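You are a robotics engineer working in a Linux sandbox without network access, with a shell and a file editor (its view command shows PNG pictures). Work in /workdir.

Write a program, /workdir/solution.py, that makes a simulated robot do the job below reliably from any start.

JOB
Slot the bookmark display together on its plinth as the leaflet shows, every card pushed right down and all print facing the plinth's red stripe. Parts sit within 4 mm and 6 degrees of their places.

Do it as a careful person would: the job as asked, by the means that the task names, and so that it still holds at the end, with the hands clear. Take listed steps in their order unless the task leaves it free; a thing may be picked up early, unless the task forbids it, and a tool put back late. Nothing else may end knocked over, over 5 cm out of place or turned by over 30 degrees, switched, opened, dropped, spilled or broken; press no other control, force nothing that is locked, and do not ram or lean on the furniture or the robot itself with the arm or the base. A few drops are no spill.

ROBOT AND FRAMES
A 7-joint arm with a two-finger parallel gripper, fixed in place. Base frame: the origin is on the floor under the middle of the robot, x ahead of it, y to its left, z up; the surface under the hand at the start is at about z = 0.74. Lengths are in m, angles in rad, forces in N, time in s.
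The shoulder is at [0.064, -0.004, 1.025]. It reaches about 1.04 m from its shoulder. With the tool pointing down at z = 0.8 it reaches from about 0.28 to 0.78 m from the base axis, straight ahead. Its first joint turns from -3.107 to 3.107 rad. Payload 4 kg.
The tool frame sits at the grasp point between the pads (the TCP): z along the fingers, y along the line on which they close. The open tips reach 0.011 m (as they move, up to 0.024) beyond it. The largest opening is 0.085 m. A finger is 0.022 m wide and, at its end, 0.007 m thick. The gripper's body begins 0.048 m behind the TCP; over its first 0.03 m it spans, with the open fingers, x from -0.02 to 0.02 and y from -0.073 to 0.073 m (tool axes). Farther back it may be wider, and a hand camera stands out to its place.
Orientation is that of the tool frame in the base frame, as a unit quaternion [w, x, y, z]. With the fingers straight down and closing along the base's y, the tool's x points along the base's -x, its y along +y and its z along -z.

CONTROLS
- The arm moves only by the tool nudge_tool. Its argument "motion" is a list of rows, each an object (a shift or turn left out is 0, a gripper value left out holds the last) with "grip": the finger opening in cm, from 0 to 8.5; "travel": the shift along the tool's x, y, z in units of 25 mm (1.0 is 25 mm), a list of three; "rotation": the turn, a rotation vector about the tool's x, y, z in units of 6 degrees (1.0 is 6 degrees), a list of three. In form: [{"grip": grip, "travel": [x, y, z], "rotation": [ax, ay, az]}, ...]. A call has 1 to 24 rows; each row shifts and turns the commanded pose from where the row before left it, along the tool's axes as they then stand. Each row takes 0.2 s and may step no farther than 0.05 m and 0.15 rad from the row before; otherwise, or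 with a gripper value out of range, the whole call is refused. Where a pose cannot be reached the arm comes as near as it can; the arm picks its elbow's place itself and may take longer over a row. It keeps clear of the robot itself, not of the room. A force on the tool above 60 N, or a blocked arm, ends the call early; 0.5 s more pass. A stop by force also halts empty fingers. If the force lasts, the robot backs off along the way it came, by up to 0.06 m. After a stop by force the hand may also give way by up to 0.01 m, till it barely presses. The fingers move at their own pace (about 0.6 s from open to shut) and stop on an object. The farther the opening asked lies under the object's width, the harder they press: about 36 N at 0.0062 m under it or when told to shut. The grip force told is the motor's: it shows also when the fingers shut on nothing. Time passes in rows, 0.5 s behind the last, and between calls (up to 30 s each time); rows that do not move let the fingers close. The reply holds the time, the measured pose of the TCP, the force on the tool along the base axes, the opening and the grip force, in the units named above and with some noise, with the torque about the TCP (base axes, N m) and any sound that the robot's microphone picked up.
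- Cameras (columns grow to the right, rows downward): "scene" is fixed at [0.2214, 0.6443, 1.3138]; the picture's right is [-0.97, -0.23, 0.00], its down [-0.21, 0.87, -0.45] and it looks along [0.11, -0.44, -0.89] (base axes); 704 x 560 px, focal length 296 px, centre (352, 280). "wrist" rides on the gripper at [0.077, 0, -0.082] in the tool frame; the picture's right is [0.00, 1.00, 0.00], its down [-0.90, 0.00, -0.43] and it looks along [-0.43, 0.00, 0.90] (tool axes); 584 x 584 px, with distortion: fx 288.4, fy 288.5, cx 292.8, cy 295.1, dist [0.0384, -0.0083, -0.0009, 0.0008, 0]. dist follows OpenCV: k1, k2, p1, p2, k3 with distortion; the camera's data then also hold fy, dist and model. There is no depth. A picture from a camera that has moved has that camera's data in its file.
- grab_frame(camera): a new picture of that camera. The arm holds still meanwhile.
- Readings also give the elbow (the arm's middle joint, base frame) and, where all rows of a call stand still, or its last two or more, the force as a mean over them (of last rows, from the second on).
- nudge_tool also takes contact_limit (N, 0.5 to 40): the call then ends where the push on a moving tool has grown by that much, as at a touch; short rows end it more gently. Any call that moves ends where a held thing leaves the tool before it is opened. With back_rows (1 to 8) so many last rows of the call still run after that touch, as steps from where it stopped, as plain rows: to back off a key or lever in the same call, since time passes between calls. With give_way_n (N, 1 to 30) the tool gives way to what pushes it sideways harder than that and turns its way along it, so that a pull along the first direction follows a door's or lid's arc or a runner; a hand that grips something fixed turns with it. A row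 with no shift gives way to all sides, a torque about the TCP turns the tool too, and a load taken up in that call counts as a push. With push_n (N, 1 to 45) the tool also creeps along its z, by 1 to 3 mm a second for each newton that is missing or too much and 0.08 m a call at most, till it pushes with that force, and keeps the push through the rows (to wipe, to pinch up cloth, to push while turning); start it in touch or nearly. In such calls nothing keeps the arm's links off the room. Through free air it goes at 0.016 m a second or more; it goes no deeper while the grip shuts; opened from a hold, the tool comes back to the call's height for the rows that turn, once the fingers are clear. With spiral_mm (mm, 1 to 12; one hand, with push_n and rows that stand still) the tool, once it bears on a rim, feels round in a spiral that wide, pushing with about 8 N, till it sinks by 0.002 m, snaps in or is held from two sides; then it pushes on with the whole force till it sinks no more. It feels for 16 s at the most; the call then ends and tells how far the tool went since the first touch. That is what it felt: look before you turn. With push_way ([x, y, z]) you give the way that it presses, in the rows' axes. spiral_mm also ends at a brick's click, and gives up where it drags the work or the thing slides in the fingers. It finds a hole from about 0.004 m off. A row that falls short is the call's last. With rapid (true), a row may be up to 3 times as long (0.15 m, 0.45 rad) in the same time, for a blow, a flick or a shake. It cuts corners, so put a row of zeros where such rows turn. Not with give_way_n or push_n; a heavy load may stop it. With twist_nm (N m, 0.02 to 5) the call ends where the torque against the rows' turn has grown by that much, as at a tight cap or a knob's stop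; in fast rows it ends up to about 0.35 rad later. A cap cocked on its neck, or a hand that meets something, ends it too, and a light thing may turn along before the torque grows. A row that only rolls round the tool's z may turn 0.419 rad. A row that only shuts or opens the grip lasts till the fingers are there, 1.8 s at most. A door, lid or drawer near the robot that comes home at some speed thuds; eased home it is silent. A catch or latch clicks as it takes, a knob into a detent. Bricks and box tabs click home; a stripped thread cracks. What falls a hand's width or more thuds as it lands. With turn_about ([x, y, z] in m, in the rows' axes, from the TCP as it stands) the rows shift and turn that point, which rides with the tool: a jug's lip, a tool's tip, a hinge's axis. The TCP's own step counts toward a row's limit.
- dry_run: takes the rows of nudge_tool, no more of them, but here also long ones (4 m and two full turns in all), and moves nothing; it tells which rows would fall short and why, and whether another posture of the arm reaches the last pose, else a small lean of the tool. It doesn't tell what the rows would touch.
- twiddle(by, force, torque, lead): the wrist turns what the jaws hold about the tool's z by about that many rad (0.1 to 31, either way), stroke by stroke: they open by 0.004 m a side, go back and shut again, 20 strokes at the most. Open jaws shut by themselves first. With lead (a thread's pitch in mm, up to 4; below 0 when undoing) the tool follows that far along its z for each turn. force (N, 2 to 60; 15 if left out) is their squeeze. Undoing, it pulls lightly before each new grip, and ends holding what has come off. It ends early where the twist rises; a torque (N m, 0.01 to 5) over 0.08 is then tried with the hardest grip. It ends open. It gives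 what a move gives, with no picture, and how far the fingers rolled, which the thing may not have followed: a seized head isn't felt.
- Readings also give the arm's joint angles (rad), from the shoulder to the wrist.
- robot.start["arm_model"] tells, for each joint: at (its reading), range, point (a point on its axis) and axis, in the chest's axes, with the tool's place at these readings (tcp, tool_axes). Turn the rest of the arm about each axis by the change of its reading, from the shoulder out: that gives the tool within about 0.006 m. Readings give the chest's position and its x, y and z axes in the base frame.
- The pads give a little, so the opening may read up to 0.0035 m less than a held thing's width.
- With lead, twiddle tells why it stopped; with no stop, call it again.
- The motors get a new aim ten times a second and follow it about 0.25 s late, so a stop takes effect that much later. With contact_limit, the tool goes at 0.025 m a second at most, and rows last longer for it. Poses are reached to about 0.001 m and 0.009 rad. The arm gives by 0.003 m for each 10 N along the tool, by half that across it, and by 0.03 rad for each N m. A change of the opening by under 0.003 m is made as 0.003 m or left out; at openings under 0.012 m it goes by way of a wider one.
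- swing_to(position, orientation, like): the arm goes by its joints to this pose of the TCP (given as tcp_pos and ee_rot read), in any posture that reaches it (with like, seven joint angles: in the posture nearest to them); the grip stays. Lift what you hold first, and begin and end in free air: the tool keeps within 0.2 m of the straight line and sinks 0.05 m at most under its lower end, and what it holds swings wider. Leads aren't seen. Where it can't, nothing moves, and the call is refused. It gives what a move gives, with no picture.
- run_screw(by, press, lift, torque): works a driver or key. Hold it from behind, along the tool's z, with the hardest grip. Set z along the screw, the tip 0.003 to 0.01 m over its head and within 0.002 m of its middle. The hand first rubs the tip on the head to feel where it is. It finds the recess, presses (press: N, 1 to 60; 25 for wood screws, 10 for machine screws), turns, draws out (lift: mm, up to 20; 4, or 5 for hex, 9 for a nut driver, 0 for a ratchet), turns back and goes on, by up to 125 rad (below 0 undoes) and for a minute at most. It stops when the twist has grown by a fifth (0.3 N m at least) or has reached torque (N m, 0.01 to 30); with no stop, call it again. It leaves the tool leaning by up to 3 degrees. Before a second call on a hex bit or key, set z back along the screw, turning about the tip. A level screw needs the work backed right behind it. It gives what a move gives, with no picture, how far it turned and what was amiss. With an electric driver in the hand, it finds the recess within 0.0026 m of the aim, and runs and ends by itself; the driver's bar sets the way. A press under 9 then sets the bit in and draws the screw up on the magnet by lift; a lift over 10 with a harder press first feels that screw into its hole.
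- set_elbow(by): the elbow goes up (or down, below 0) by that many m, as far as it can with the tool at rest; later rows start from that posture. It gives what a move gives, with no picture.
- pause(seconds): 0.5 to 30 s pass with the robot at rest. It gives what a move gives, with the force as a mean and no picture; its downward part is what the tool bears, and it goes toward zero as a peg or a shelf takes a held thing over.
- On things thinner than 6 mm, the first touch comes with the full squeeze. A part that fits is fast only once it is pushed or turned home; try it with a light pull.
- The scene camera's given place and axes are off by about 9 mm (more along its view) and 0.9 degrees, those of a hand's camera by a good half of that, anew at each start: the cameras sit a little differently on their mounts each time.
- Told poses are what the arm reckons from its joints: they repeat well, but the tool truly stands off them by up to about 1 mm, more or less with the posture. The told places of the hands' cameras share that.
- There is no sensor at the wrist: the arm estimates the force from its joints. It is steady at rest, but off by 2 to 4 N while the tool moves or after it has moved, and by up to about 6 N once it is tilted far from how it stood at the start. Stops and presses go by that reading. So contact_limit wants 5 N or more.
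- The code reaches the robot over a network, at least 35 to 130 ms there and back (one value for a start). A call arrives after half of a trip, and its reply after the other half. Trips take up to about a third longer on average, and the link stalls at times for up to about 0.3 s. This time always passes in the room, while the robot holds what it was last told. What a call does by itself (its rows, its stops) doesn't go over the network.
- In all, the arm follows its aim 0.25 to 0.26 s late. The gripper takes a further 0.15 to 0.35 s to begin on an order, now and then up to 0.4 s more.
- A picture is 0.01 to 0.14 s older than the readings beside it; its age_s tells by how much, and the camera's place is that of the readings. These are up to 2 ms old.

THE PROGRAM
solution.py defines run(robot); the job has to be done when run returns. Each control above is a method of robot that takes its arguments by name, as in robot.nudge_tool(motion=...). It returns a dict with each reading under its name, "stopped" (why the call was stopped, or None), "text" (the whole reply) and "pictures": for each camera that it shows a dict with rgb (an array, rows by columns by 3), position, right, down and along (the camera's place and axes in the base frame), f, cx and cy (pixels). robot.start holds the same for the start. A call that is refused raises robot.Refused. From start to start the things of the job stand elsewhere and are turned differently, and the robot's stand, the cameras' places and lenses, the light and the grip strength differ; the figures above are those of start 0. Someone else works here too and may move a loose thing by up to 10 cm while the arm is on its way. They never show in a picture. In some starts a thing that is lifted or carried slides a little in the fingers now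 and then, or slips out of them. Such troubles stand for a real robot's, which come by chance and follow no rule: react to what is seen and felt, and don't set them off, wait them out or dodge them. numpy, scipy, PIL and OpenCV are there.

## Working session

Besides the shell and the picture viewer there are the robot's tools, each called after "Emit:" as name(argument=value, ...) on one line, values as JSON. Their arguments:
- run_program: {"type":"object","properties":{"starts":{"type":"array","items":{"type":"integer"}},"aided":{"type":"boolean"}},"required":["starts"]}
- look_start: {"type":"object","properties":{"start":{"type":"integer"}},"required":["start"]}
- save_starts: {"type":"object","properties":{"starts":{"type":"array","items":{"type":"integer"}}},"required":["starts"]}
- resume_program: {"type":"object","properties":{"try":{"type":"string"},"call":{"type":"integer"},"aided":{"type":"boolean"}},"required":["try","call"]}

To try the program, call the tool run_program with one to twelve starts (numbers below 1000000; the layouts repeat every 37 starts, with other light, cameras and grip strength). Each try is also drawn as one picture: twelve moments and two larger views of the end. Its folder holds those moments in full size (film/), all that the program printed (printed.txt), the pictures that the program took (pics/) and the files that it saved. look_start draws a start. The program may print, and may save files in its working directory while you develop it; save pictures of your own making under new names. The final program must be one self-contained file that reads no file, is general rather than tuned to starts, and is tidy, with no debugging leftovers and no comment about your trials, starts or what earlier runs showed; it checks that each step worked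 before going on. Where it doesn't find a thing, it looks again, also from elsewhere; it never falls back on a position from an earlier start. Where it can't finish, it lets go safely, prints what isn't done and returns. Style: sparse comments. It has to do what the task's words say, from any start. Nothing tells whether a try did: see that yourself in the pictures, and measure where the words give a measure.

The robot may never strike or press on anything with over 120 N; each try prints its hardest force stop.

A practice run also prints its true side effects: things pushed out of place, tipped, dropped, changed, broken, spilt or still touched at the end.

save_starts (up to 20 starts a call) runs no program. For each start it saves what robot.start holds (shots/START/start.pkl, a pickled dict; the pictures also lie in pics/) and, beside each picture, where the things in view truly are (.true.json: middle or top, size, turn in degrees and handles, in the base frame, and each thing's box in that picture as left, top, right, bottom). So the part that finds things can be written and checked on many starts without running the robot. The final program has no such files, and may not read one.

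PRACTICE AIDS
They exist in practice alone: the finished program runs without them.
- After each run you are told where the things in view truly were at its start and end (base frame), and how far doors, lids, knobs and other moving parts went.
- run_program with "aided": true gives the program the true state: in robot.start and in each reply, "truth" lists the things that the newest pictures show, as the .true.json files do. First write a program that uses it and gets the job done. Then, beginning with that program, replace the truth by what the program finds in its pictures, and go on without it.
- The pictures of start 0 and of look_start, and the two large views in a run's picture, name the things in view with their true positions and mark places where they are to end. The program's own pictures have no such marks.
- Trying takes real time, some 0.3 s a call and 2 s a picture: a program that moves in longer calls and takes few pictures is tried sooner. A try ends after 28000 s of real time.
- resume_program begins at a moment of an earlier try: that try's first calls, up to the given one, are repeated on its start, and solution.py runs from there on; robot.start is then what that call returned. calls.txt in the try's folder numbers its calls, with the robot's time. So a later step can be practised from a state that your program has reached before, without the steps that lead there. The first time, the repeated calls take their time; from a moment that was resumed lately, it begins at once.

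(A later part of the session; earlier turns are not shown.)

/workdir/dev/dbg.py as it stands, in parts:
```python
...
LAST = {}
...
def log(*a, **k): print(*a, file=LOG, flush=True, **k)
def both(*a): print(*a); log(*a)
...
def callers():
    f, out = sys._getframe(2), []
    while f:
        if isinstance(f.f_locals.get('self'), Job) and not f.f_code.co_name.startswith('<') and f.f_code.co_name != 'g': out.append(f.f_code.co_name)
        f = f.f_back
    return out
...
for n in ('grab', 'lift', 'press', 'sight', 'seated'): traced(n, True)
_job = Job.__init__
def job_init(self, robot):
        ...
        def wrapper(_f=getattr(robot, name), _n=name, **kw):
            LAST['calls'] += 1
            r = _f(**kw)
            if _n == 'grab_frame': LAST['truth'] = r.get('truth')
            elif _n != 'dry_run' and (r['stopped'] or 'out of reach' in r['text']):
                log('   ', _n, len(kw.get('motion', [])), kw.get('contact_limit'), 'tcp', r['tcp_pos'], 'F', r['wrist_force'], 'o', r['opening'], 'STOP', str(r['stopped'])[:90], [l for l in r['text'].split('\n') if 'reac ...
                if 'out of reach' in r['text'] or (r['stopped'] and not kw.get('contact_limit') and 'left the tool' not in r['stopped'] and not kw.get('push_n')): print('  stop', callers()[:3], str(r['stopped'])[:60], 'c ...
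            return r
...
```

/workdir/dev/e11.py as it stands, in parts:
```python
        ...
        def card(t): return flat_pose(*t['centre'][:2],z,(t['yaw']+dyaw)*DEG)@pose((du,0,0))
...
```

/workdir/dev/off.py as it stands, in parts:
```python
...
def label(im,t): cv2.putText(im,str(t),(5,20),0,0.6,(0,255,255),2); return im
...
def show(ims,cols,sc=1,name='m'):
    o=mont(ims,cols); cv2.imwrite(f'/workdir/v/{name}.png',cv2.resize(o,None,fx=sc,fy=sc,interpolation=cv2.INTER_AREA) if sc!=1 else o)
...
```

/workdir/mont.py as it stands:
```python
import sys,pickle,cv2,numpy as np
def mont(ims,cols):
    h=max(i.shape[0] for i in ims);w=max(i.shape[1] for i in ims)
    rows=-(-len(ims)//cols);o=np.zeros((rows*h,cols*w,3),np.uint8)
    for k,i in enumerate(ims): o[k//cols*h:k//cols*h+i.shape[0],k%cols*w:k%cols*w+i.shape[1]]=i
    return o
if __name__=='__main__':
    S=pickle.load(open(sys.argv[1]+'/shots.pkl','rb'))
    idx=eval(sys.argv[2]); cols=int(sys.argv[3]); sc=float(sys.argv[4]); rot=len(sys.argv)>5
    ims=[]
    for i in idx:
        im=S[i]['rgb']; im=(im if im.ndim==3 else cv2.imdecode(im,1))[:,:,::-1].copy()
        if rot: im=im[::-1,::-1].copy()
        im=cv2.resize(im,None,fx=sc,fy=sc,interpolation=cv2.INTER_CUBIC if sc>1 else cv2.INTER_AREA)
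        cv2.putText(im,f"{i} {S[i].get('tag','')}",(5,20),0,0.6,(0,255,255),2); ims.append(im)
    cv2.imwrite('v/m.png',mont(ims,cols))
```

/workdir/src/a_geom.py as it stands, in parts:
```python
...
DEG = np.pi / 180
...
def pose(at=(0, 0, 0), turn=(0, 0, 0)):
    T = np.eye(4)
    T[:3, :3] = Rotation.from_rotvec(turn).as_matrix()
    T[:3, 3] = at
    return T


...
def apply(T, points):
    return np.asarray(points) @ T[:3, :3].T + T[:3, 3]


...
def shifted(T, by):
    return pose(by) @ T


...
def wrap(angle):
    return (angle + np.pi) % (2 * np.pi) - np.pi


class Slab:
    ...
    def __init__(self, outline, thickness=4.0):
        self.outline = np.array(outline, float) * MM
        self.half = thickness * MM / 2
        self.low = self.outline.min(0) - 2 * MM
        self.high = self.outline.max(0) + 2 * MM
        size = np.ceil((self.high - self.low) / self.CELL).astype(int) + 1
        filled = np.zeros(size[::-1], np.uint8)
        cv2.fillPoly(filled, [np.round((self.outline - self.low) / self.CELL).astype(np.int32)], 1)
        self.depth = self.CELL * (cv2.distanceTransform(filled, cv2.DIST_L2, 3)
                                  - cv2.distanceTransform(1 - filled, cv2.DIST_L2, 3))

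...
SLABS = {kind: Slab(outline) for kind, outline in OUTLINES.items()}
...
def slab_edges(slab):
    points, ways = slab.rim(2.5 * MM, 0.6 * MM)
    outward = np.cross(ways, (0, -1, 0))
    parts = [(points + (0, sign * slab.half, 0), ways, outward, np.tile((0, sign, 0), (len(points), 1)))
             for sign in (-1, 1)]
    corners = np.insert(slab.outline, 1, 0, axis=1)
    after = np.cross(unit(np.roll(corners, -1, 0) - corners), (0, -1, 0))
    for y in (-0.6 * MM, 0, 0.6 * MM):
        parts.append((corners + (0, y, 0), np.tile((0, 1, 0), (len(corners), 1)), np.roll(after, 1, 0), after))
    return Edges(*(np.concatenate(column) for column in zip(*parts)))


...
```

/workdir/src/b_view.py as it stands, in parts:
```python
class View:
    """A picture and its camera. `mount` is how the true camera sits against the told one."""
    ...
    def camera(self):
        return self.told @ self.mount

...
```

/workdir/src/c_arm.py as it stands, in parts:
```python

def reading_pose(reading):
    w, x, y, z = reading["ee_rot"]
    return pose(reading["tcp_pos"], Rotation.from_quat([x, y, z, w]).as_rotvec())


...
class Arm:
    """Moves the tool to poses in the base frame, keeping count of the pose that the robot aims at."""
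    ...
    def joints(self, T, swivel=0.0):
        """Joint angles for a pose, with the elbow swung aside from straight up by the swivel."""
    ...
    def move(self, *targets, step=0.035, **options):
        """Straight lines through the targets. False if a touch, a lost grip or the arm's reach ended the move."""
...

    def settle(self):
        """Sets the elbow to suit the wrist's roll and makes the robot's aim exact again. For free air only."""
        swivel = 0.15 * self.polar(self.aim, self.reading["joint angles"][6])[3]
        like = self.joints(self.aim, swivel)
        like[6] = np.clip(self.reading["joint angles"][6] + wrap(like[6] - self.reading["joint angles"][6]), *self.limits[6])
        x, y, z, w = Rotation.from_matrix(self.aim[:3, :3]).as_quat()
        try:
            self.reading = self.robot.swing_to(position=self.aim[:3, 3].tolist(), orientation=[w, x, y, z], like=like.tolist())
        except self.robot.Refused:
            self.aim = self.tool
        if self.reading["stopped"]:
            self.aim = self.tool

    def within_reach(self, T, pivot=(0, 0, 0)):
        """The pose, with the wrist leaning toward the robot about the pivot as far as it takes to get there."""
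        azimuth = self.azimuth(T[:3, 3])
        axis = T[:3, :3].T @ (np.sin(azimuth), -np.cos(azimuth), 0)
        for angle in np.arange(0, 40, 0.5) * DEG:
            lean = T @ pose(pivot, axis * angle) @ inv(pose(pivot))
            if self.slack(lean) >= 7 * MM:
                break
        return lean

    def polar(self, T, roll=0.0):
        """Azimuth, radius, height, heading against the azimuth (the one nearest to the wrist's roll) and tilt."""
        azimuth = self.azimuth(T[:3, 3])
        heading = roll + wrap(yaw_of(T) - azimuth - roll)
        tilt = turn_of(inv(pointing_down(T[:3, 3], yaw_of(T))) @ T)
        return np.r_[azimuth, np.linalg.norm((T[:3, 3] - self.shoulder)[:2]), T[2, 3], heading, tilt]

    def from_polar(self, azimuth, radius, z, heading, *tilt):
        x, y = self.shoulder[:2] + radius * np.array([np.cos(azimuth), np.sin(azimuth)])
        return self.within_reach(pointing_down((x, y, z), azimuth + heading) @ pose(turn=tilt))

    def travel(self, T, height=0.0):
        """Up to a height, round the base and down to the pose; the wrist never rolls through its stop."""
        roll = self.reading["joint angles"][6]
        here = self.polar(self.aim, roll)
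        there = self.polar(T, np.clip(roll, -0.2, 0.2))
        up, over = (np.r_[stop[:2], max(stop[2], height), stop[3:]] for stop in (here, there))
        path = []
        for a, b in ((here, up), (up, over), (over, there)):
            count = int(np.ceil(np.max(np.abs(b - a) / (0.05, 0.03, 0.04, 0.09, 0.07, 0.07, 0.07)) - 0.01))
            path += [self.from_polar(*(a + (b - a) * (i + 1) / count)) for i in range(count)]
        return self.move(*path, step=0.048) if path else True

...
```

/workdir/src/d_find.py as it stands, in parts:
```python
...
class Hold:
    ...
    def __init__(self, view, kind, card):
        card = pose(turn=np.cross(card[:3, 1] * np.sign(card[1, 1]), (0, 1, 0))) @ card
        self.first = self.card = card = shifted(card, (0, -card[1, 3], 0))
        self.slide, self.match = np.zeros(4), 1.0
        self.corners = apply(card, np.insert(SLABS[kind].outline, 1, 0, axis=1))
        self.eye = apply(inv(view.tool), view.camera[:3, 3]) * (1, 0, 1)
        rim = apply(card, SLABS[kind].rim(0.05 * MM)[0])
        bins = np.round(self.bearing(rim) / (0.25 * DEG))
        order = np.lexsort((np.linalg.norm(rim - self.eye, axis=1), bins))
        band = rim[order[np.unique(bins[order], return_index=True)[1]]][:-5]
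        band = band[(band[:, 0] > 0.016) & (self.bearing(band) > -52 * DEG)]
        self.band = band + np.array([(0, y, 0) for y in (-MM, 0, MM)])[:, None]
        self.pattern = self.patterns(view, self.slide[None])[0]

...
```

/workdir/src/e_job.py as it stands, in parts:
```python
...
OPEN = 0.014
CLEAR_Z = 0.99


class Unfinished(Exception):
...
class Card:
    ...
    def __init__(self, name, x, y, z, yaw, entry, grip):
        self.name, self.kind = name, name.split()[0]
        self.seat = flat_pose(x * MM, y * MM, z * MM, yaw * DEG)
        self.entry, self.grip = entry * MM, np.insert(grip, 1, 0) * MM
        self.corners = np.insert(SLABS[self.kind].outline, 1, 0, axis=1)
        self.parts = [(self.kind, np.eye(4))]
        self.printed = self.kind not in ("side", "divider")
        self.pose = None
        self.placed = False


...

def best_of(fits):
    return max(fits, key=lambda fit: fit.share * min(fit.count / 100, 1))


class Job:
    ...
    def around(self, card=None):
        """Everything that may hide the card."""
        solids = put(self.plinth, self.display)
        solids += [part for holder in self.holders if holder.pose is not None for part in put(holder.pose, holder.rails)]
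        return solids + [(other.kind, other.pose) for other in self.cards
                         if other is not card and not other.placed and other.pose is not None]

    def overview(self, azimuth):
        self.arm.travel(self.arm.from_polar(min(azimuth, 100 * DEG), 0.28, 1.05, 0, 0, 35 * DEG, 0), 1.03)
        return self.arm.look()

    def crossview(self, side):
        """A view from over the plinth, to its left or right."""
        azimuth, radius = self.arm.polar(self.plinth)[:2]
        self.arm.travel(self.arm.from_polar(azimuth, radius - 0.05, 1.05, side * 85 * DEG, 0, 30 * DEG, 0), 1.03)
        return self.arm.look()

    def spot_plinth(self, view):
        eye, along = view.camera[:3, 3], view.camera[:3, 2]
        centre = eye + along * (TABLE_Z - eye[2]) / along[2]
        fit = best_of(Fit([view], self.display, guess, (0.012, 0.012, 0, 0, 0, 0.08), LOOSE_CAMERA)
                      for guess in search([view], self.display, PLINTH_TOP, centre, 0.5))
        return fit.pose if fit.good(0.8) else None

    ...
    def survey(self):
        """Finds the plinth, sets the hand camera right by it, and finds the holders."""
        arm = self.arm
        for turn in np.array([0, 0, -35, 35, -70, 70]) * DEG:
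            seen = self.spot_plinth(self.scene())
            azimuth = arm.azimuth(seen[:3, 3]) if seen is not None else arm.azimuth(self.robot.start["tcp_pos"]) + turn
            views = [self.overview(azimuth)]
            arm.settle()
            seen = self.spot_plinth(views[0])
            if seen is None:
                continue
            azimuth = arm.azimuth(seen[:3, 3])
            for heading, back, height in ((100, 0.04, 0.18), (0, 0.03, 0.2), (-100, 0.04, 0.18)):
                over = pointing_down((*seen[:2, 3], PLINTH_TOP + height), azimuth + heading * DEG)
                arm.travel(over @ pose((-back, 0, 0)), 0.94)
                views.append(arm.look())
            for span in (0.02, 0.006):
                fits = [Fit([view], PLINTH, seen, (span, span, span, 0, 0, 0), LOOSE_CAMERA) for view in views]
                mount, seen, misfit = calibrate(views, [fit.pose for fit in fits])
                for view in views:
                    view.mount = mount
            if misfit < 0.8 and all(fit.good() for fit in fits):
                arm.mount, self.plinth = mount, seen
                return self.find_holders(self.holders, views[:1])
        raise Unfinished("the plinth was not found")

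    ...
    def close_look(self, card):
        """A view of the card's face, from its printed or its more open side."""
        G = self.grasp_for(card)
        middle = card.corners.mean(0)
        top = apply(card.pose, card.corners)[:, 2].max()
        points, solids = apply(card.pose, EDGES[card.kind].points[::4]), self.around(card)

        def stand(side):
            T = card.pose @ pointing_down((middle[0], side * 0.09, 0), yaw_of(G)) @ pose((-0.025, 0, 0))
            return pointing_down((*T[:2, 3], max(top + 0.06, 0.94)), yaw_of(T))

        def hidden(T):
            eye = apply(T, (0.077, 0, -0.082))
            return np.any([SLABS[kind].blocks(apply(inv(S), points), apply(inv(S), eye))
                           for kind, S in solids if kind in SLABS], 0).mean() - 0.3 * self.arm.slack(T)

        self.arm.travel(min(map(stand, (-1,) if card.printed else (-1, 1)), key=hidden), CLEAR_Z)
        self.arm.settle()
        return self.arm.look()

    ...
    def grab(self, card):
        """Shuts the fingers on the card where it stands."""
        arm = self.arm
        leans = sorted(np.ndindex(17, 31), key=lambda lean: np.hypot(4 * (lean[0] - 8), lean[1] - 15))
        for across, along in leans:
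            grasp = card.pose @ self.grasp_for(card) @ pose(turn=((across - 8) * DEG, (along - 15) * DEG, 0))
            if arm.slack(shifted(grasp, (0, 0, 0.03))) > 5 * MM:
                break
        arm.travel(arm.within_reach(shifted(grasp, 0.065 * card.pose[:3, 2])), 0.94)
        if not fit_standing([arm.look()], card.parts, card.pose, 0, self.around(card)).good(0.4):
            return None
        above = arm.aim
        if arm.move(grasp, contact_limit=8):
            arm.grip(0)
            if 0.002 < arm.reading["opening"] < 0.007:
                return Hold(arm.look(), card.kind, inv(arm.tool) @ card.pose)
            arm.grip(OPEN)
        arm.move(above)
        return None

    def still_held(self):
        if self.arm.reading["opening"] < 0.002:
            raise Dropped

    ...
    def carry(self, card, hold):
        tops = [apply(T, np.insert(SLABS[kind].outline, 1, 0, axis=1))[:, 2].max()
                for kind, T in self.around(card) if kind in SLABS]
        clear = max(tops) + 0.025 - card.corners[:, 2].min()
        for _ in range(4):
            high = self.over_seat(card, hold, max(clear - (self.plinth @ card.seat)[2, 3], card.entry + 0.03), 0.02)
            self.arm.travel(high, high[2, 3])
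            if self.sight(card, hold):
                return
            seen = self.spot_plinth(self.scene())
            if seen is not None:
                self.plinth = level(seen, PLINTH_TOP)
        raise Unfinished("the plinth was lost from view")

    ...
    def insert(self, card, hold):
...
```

View /workdir/v/m.png

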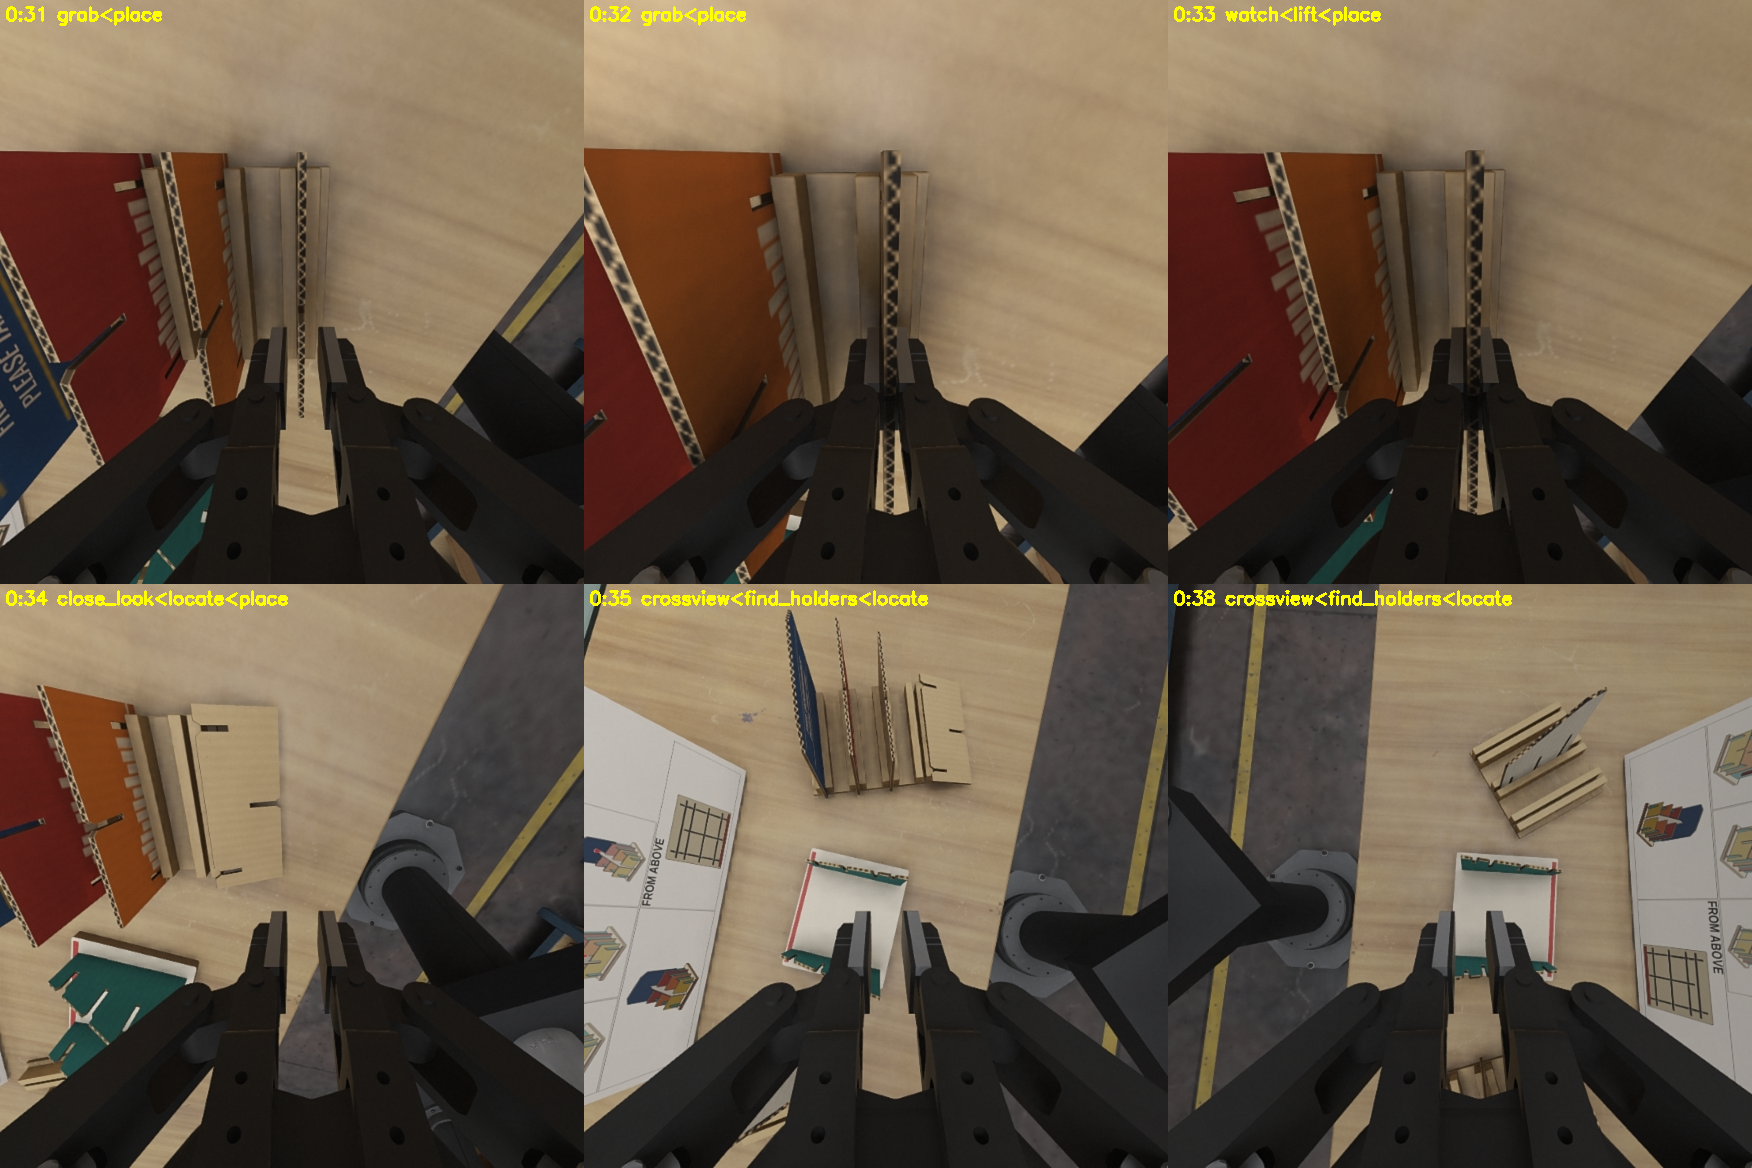

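```bash
cd /workdir && cat > /tmp/sc.py <<'E'
exec(open('/workdir/dev/off.py').read())
ims=[]
for n in map(int,sys.argv[3:]):
    d=pickle.load(open(f'/workdir/shots/{n}/start.pkl','rb'))
    ims.append(label(np.ascontiguousarray(np.asarray(d['pictures']['scene']['rgb'])[:,:,::-1].astype(np.uint8)),n))
show(ims,int(sys.argv[1]),float(sys.argv[2]))
E
python3 /tmp/sc.py 3 0.9 0 34 27 7 13 2 4 5 6
```

```text
(no output)
```

View /workdir/v/m.png

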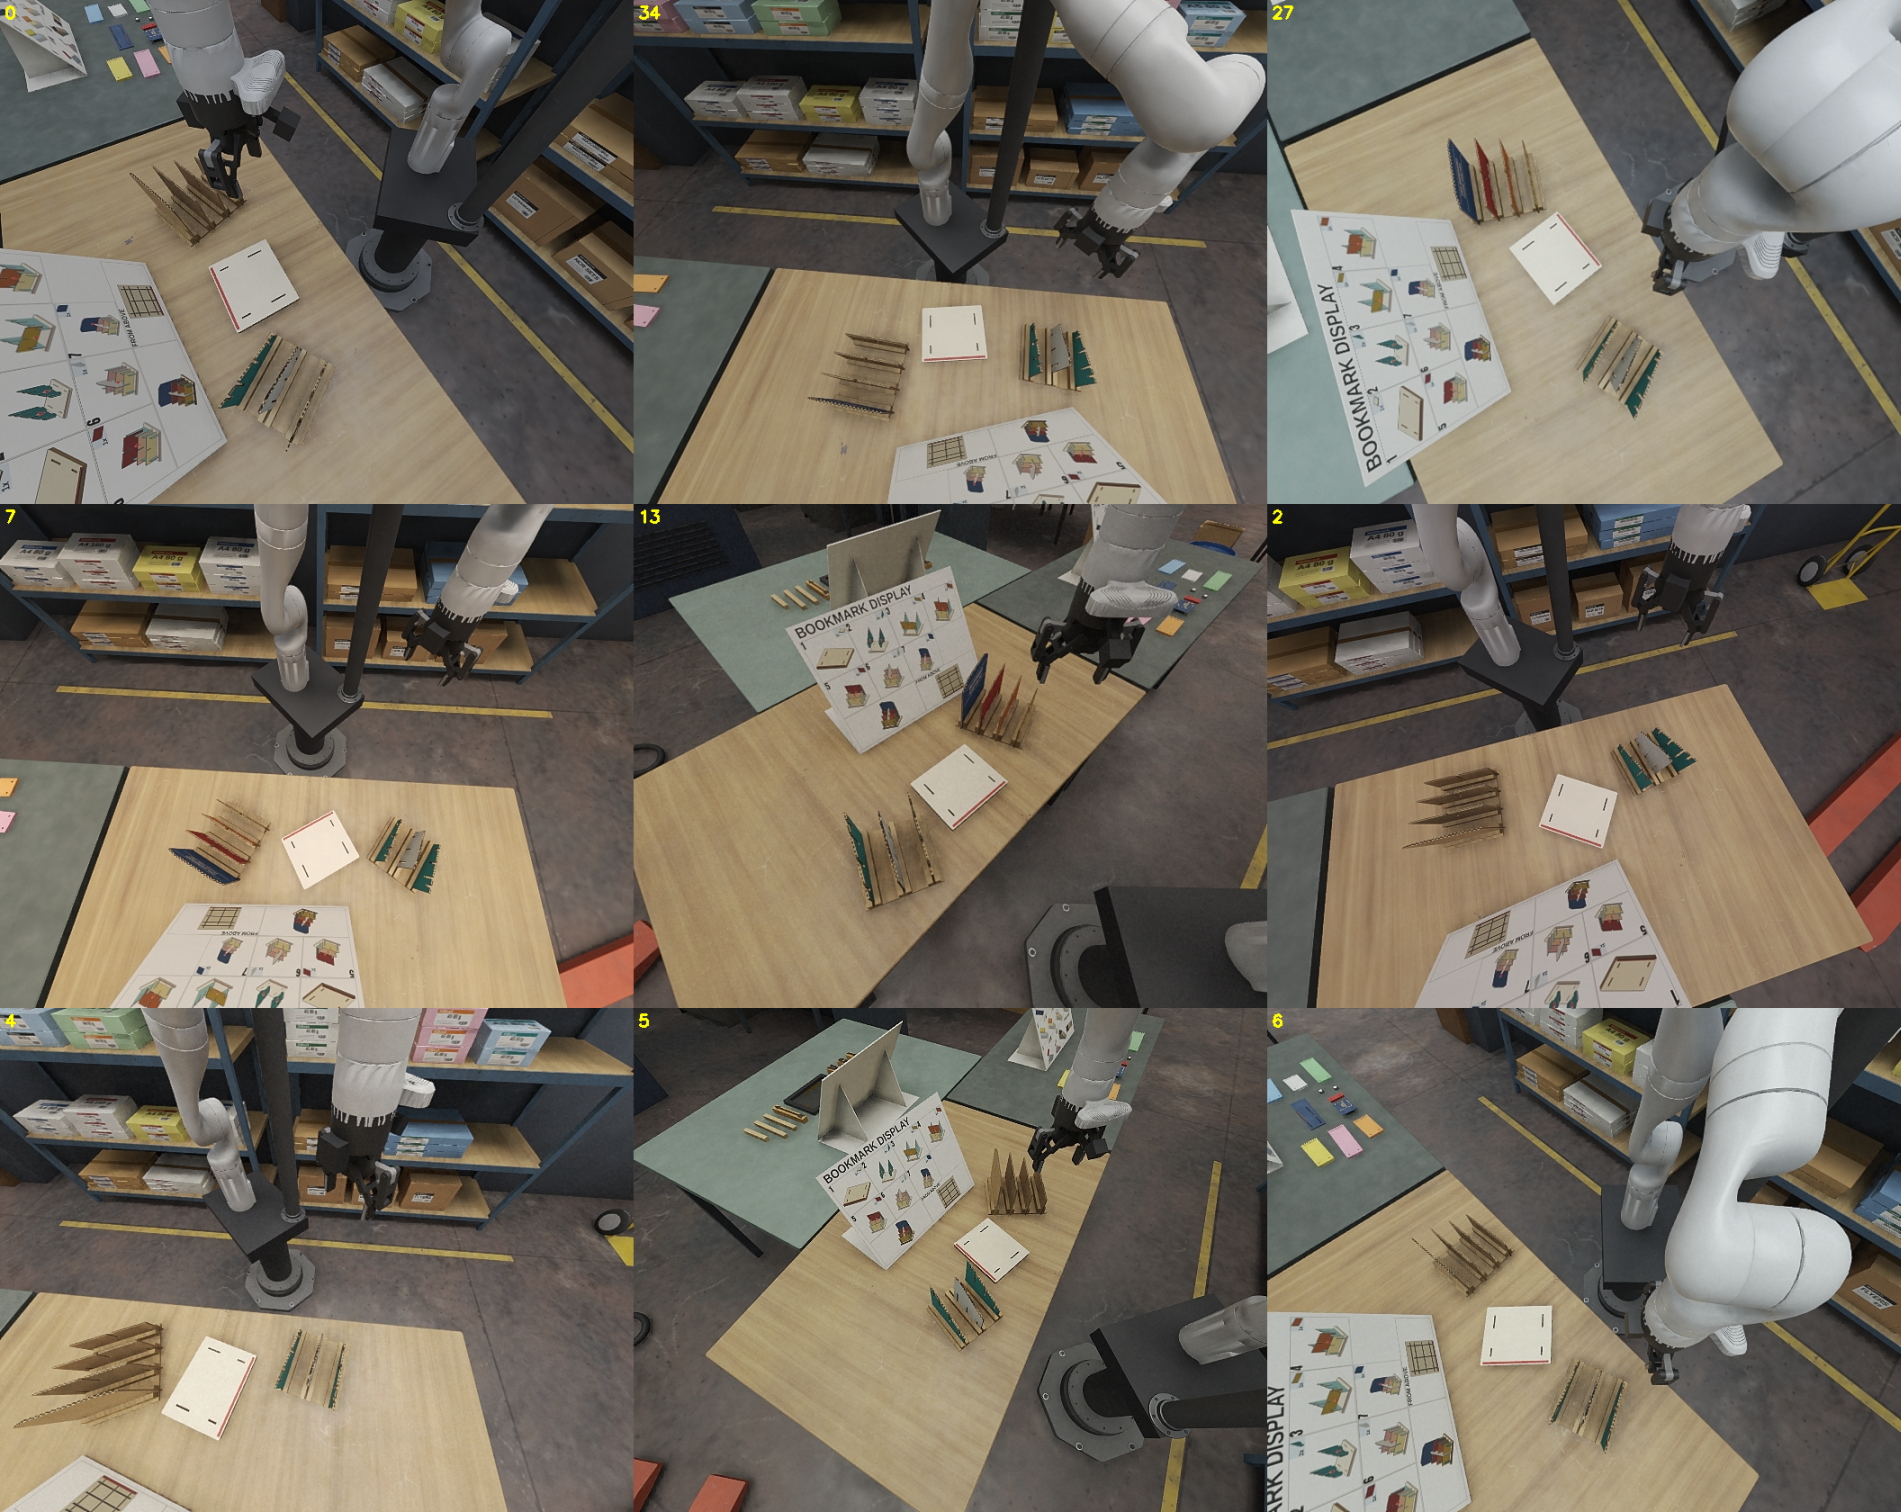

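```bash
cd /workdir && cat > /tmp/g1.py <<'E'
exec(open('/workdir/dev/off.py').read())
def ray(v,uv,z):
    d=v.camera[:3,:3]@np.r_[(np.array(uv)-v.centre)/v.focal,1]; e=v.camera[:3,3]
    return e+d*(z-e[2])/d[2]
def st(n): return pickle.load(open(f'/workdir/shots/{n}/start.pkl','rb'))
for n,off,pts in ((0,(0,0),[(462,215),(378,220),(478,235),(392,128)]),(34,(633,0),[(995,235),(955,275),(897,215),(1007,235)]),(7,(0,504),[(350,697),(310,740),(253,678),(362,700)]),(5,(633,1008),[(1165,1415),(1090,1333),(1140,1447)])):
    v=View(st(n)['pictures']['scene'])
    for z in (0.74,):
        print(n,[ray(v,(np.array(p)-off)/0.9,z) for p in pts])
class R: start=st(0)
arm=Arm(R)
for r in (0.35,0.45,0.6,0.7):
  for z in (0.82,0.95):
    T=arm.from_polar(0.5,r,z,3.0,0,0,0)
    print(r,z,[np.round(wrap(arm.joints(T,s)[[0,1,6]]-(0.5,0,3.0)),2).tolist() for s in (0,0.2,0.4,0.6,0.8)])
E
python3 /tmp/g1.py
```

```text
0 [array([-0.05,  0.17,  0.74]), array([0.16, 0.24, 0.74]), array([-0.09,  0.22,  0.74]), array([ 0.16, -0.12,  0.74])]
34 [array([-0.06,  0.19,  0.74]), array([0.15, 0.22, 0.74]), array([ 0.16, -0.1 ,  0.74]), array([-0.09,  0.22,  0.74])]
7 [array([-0.04,  0.18,  0.74]), array([0.17, 0.21, 0.74]), array([ 0.16, -0.12,  0.74]), array([-0.07,  0.21,  0.74])]
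5 [array([-0.03,  0.18,  0.74]), array([0.18, 0.25, 0.74]), array([-0.07,  0.27,  0.74])]
0.35 0.82 [[0.0, 0.47, 0.0], [-0.31, 0.5, -0.37], [-0.54, 0.58, -0.66], [-0.7, 0.69, -0.87], [-0.79, 0.82, -1.02]]
0.35 0.95 [[-0.0, 0.21, 0.0], [-0.56, 0.26, -0.22], [-0.84, 0.37, -0.43], [-0.95, 0.5, -0.62], [-0.98, 0.64, -0.78]]
0.45 0.82 [[0.0, 0.62, 0.0], [-0.22, 0.64, -0.26], [-0.41, 0.7, -0.5], [-0.55, 0.79, -0.68], [-0.65, 0.9, -0.82]]
0.45 0.95 [[0.0, 0.42, 0.0], [-0.29, 0.45, -0.19], [-0.51, 0.52, -0.36], [-0.65, 0.62, -0.52], [-0.73, 0.73, -0.66]]
0.6 0.82 [[0.0, 0.9, 0.0], [-0.12, 0.91, -0.15], [-0.23, 0.94, -0.29], [-0.33, 1.0, -0.41], [-0.41, 1.07, -0.51]]
0.6 0.95 [[0.0, 0.77, 0.0], [-0.12, 0.78, -0.11], [-0.22, 0.81, -0.22], [-0.31, 0.86, -0.32], [-0.38, 0.93, -0.41]]
0.7 0.82 [[0.0, 1.19, 0.0], [-0.05, 1.19, -0.06], [-0.1, 1.21, -0.12], [-0.14, 1.23, -0.18], [-0.18, 1.26, -0.23]]
0.7 0.95 [[0.0, 1.12, 0.0], [-0.03, 1.13, -0.03], [-0.05, 1.13, -0.06], [-0.07, 1.14, -0.09], [-0.09, 1.16, -0.12]]
```

```bash
cd /workdir && cp -r src /tmp/src_023 && python3 - <<'E'
import re
p='/workdir/src/c_arm.py'; s=open(p).read()
a=s.index('    def settle(self):'); b=s.index('    def within_reach')
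s=s[:a]+'''    def posture(self, T):
        """The joint angles for a pose that best keep the joints off their stops and the elbow off the stand's pole."""
        def cost(option):
            swivel, q = option
            excess = np.maximum(np.r_[np.abs(q[3:]) - self.limits[3:, 1] + (0.15, 0.5, 0.2, 0.6), q[0] - POLE_AZIMUTH], 0)
            return swivel ** 2 + 6 * excess @ excess + 0.04 * abs(q[6] - self.reading["joint angles"][6])

        return min(((swivel, self.joints(T, swivel)) for swivel in np.arange(-12, 13) * 0.1), key=cost)[1]

    def swing(self, T):
        """Goes by the joints, which also makes the robot's aim exact again. For free air only."""
        x, y, z, w = Rotation.from_matrix(T[:3, :3]).as_quat()
        like = np.clip(self.posture(T), *self.limits.T)
        try:
            self.reading = self.robot.swing_to(position=T[:3, 3].tolist(), orientation=[w, x, y, z], like=like.tolist())
        except self.robot.Refused:
            return False
        self.aim = self.tool if self.reading["stopped"] else T
        return not self.reading["stopped"]

    def raised(self, T, height):
        return self.within_reach(shifted(T, (0, 0, max(height - T[2, 3], 0))))

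    def go(self, T, height):
        """Takes the empty hand up to a height, across and down to the pose."""
        if self.aim[2, 3] < height - 0.005:
            self.move(self.raised(self.aim, height))
        if not self.swing(self.raised(T, height)):
            return self.travel(T, height)
        return T[2, 3] >= height or self.move(self.within_reach(T))

'''+s[b:]
s=s.replace('''        roll = self.reading["joint angles"][6]
        here = self.polar(self.aim, roll)
        there = self.polar(T, np.clip(roll, -0.2, 0.2))
''','''        here = self.polar(self.aim, self.reading["joint angles"][6])
        there = self.polar(T, self.posture(T)[6])
''')
s=s.replace('''

def reading_pose''','''

POLE_AZIMUTH = 1.35


def reading_pose''',1)
open(p,'w').write(s)
p='/workdir/src/e_job.py'; s=open(p).read()
s=s.replace("self.arm.travel(self.arm.from_polar(min(azimuth, 100 * DEG), 0.28, 1.05, 0, 0, 35 * DEG, 0), 1.03)","self.arm.go(self.arm.from_polar(min(azimuth, 100 * DEG), 0.28, 1.05, 0, 0, 35 * DEG, 0), 1.04)")
s=s.replace("self.arm.travel(self.arm.from_polar(azimuth, radius - 0.05, 1.05, side * 85 * DEG, 0, 30 * DEG, 0), 1.03)","self.arm.go(self.arm.from_polar(azimuth, radius - 0.05, 1.05, side * 85 * DEG, 0, 30 * DEG, 0), 1.04)")
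s=s.replace("            arm.settle()\n            seen = self.spot_plinth(views[0])","            seen = self.spot_plinth(views[0])")
s=s.replace("arm.travel(over @ pose((-back, 0, 0)), 0.94)","arm.go(over @ pose((-back, 0, 0)), 0.97)")
s=s.replace('''        self.arm.travel(min(map(stand, (-1,) if card.printed else (-1, 1)), key=hidden), CLEAR_Z)
        self.arm.settle()
''','''        self.arm.go(min(map(stand, (-1,) if card.printed else (-1, 1)), key=hidden), self.skyline(card) + 0.085)
''')
s=s.replace("        arm.travel(arm.within_reach(shifted(grasp, 0.065 * card.pose[:3, 2])), 0.94)\n","        above = arm.within_reach(shifted(grasp, 0.065 * card.pose[:3, 2]))\n        arm.move(arm.raised(above, 0.94), above)\n")
s=s.replace("        above = arm.aim\n","")
s=s.replace('''        tops = [apply(T, np.insert(SLABS[kind].outline, 1, 0, axis=1))[:, 2].max()
                for kind, T in self.around(card) if kind in SLABS]
        clear = max(tops) + 0.025 - card.corners[:, 2].min()
''','''        clear = top_of(self.around(card)) + 0.025 - card.corners[:, 2].min()
''')
s=s.replace("            self.arm.travel(high, high[2, 3])\n","            if not self.arm.travel(high, high[2, 3]):\n                self.still_held()\n                self.arm.swing(self.arm.raised(self.arm.aim, high[2, 3]))\n                continue\n")
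s=s.replace("self.skyline(card) + 0.085","max(top_of(solids), top) + 0.085")
s=s.replace("CLEAR_Z = 0.99\n","")
s=s.replace('''def best_of(fits):''','''def top_of(solids):
    return max(apply(T, SLABS[kind].corners)[:, 2].max() for kind, T in solids if kind in SLABS)


def best_of(fits):''')
s=s.replace("        self.corners = np.insert(SLABS[self.kind].outline, 1, 0, axis=1)\n","        self.corners = SLABS[self.kind].corners\n")
open(p,'w').write(s)
p='/workdir/src/a_geom.py'; s=open(p).read()
s=s.replace("        self.half = thickness","        self.corners = np.insert(self.outline, 1, 0, axis=1)\n        self.half = thickness")
s=s.replace("    corners = np.insert(slab.outline, 1, 0, axis=1)\n","    corners = slab.corners\n")
open(p,'w').write(s)
p='/workdir/src/d_find.py'; s=open(p).read()
s=s.replace("np.insert(SLABS[kind].outline, 1, 0, axis=1)","SLABS[kind].corners")
open(p,'w').write(s)
p='/workdir/dev/dbg.py'; s=open(p).read()
s=s.replace('''            r = _f(**kw)
''','''            try: r = _f(**kw)
            except robot.Refused as e:
                both('  refused', _n, callers()[:3], str(e)[:200], kw if _n == 'swing_to' else ''); LAST['calls'] -= 1; raise
            if _n == 'swing_to': log('    swing like', np.round(kw['like'], 2).tolist(), 'got', np.round(r['joint angles'], 2).tolist())
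''')
# extra looks after a drop, for the record
s=s.replace('''_job = Job.__init__''','''_fh = Job.find_holders
def fh(self, holders, views=()):
    if not views:
        LAST['fh'] = LAST.get('fh', 0) + 1
        if LAST['fh'] > 1: raise Unfinished('lost ' + LAST['card'])
    return _fh(self, holders, views)
Job.find_holders = fh
_job = Job.__init__''')
open(p,'w').write(s)
E
./mk && python3 -c "
import ast;ast.parse(open('/workdir/solution.py').read())" && grep -n "settle\|CLEAR_Z" src/*.py
```

```text
(no output)
```

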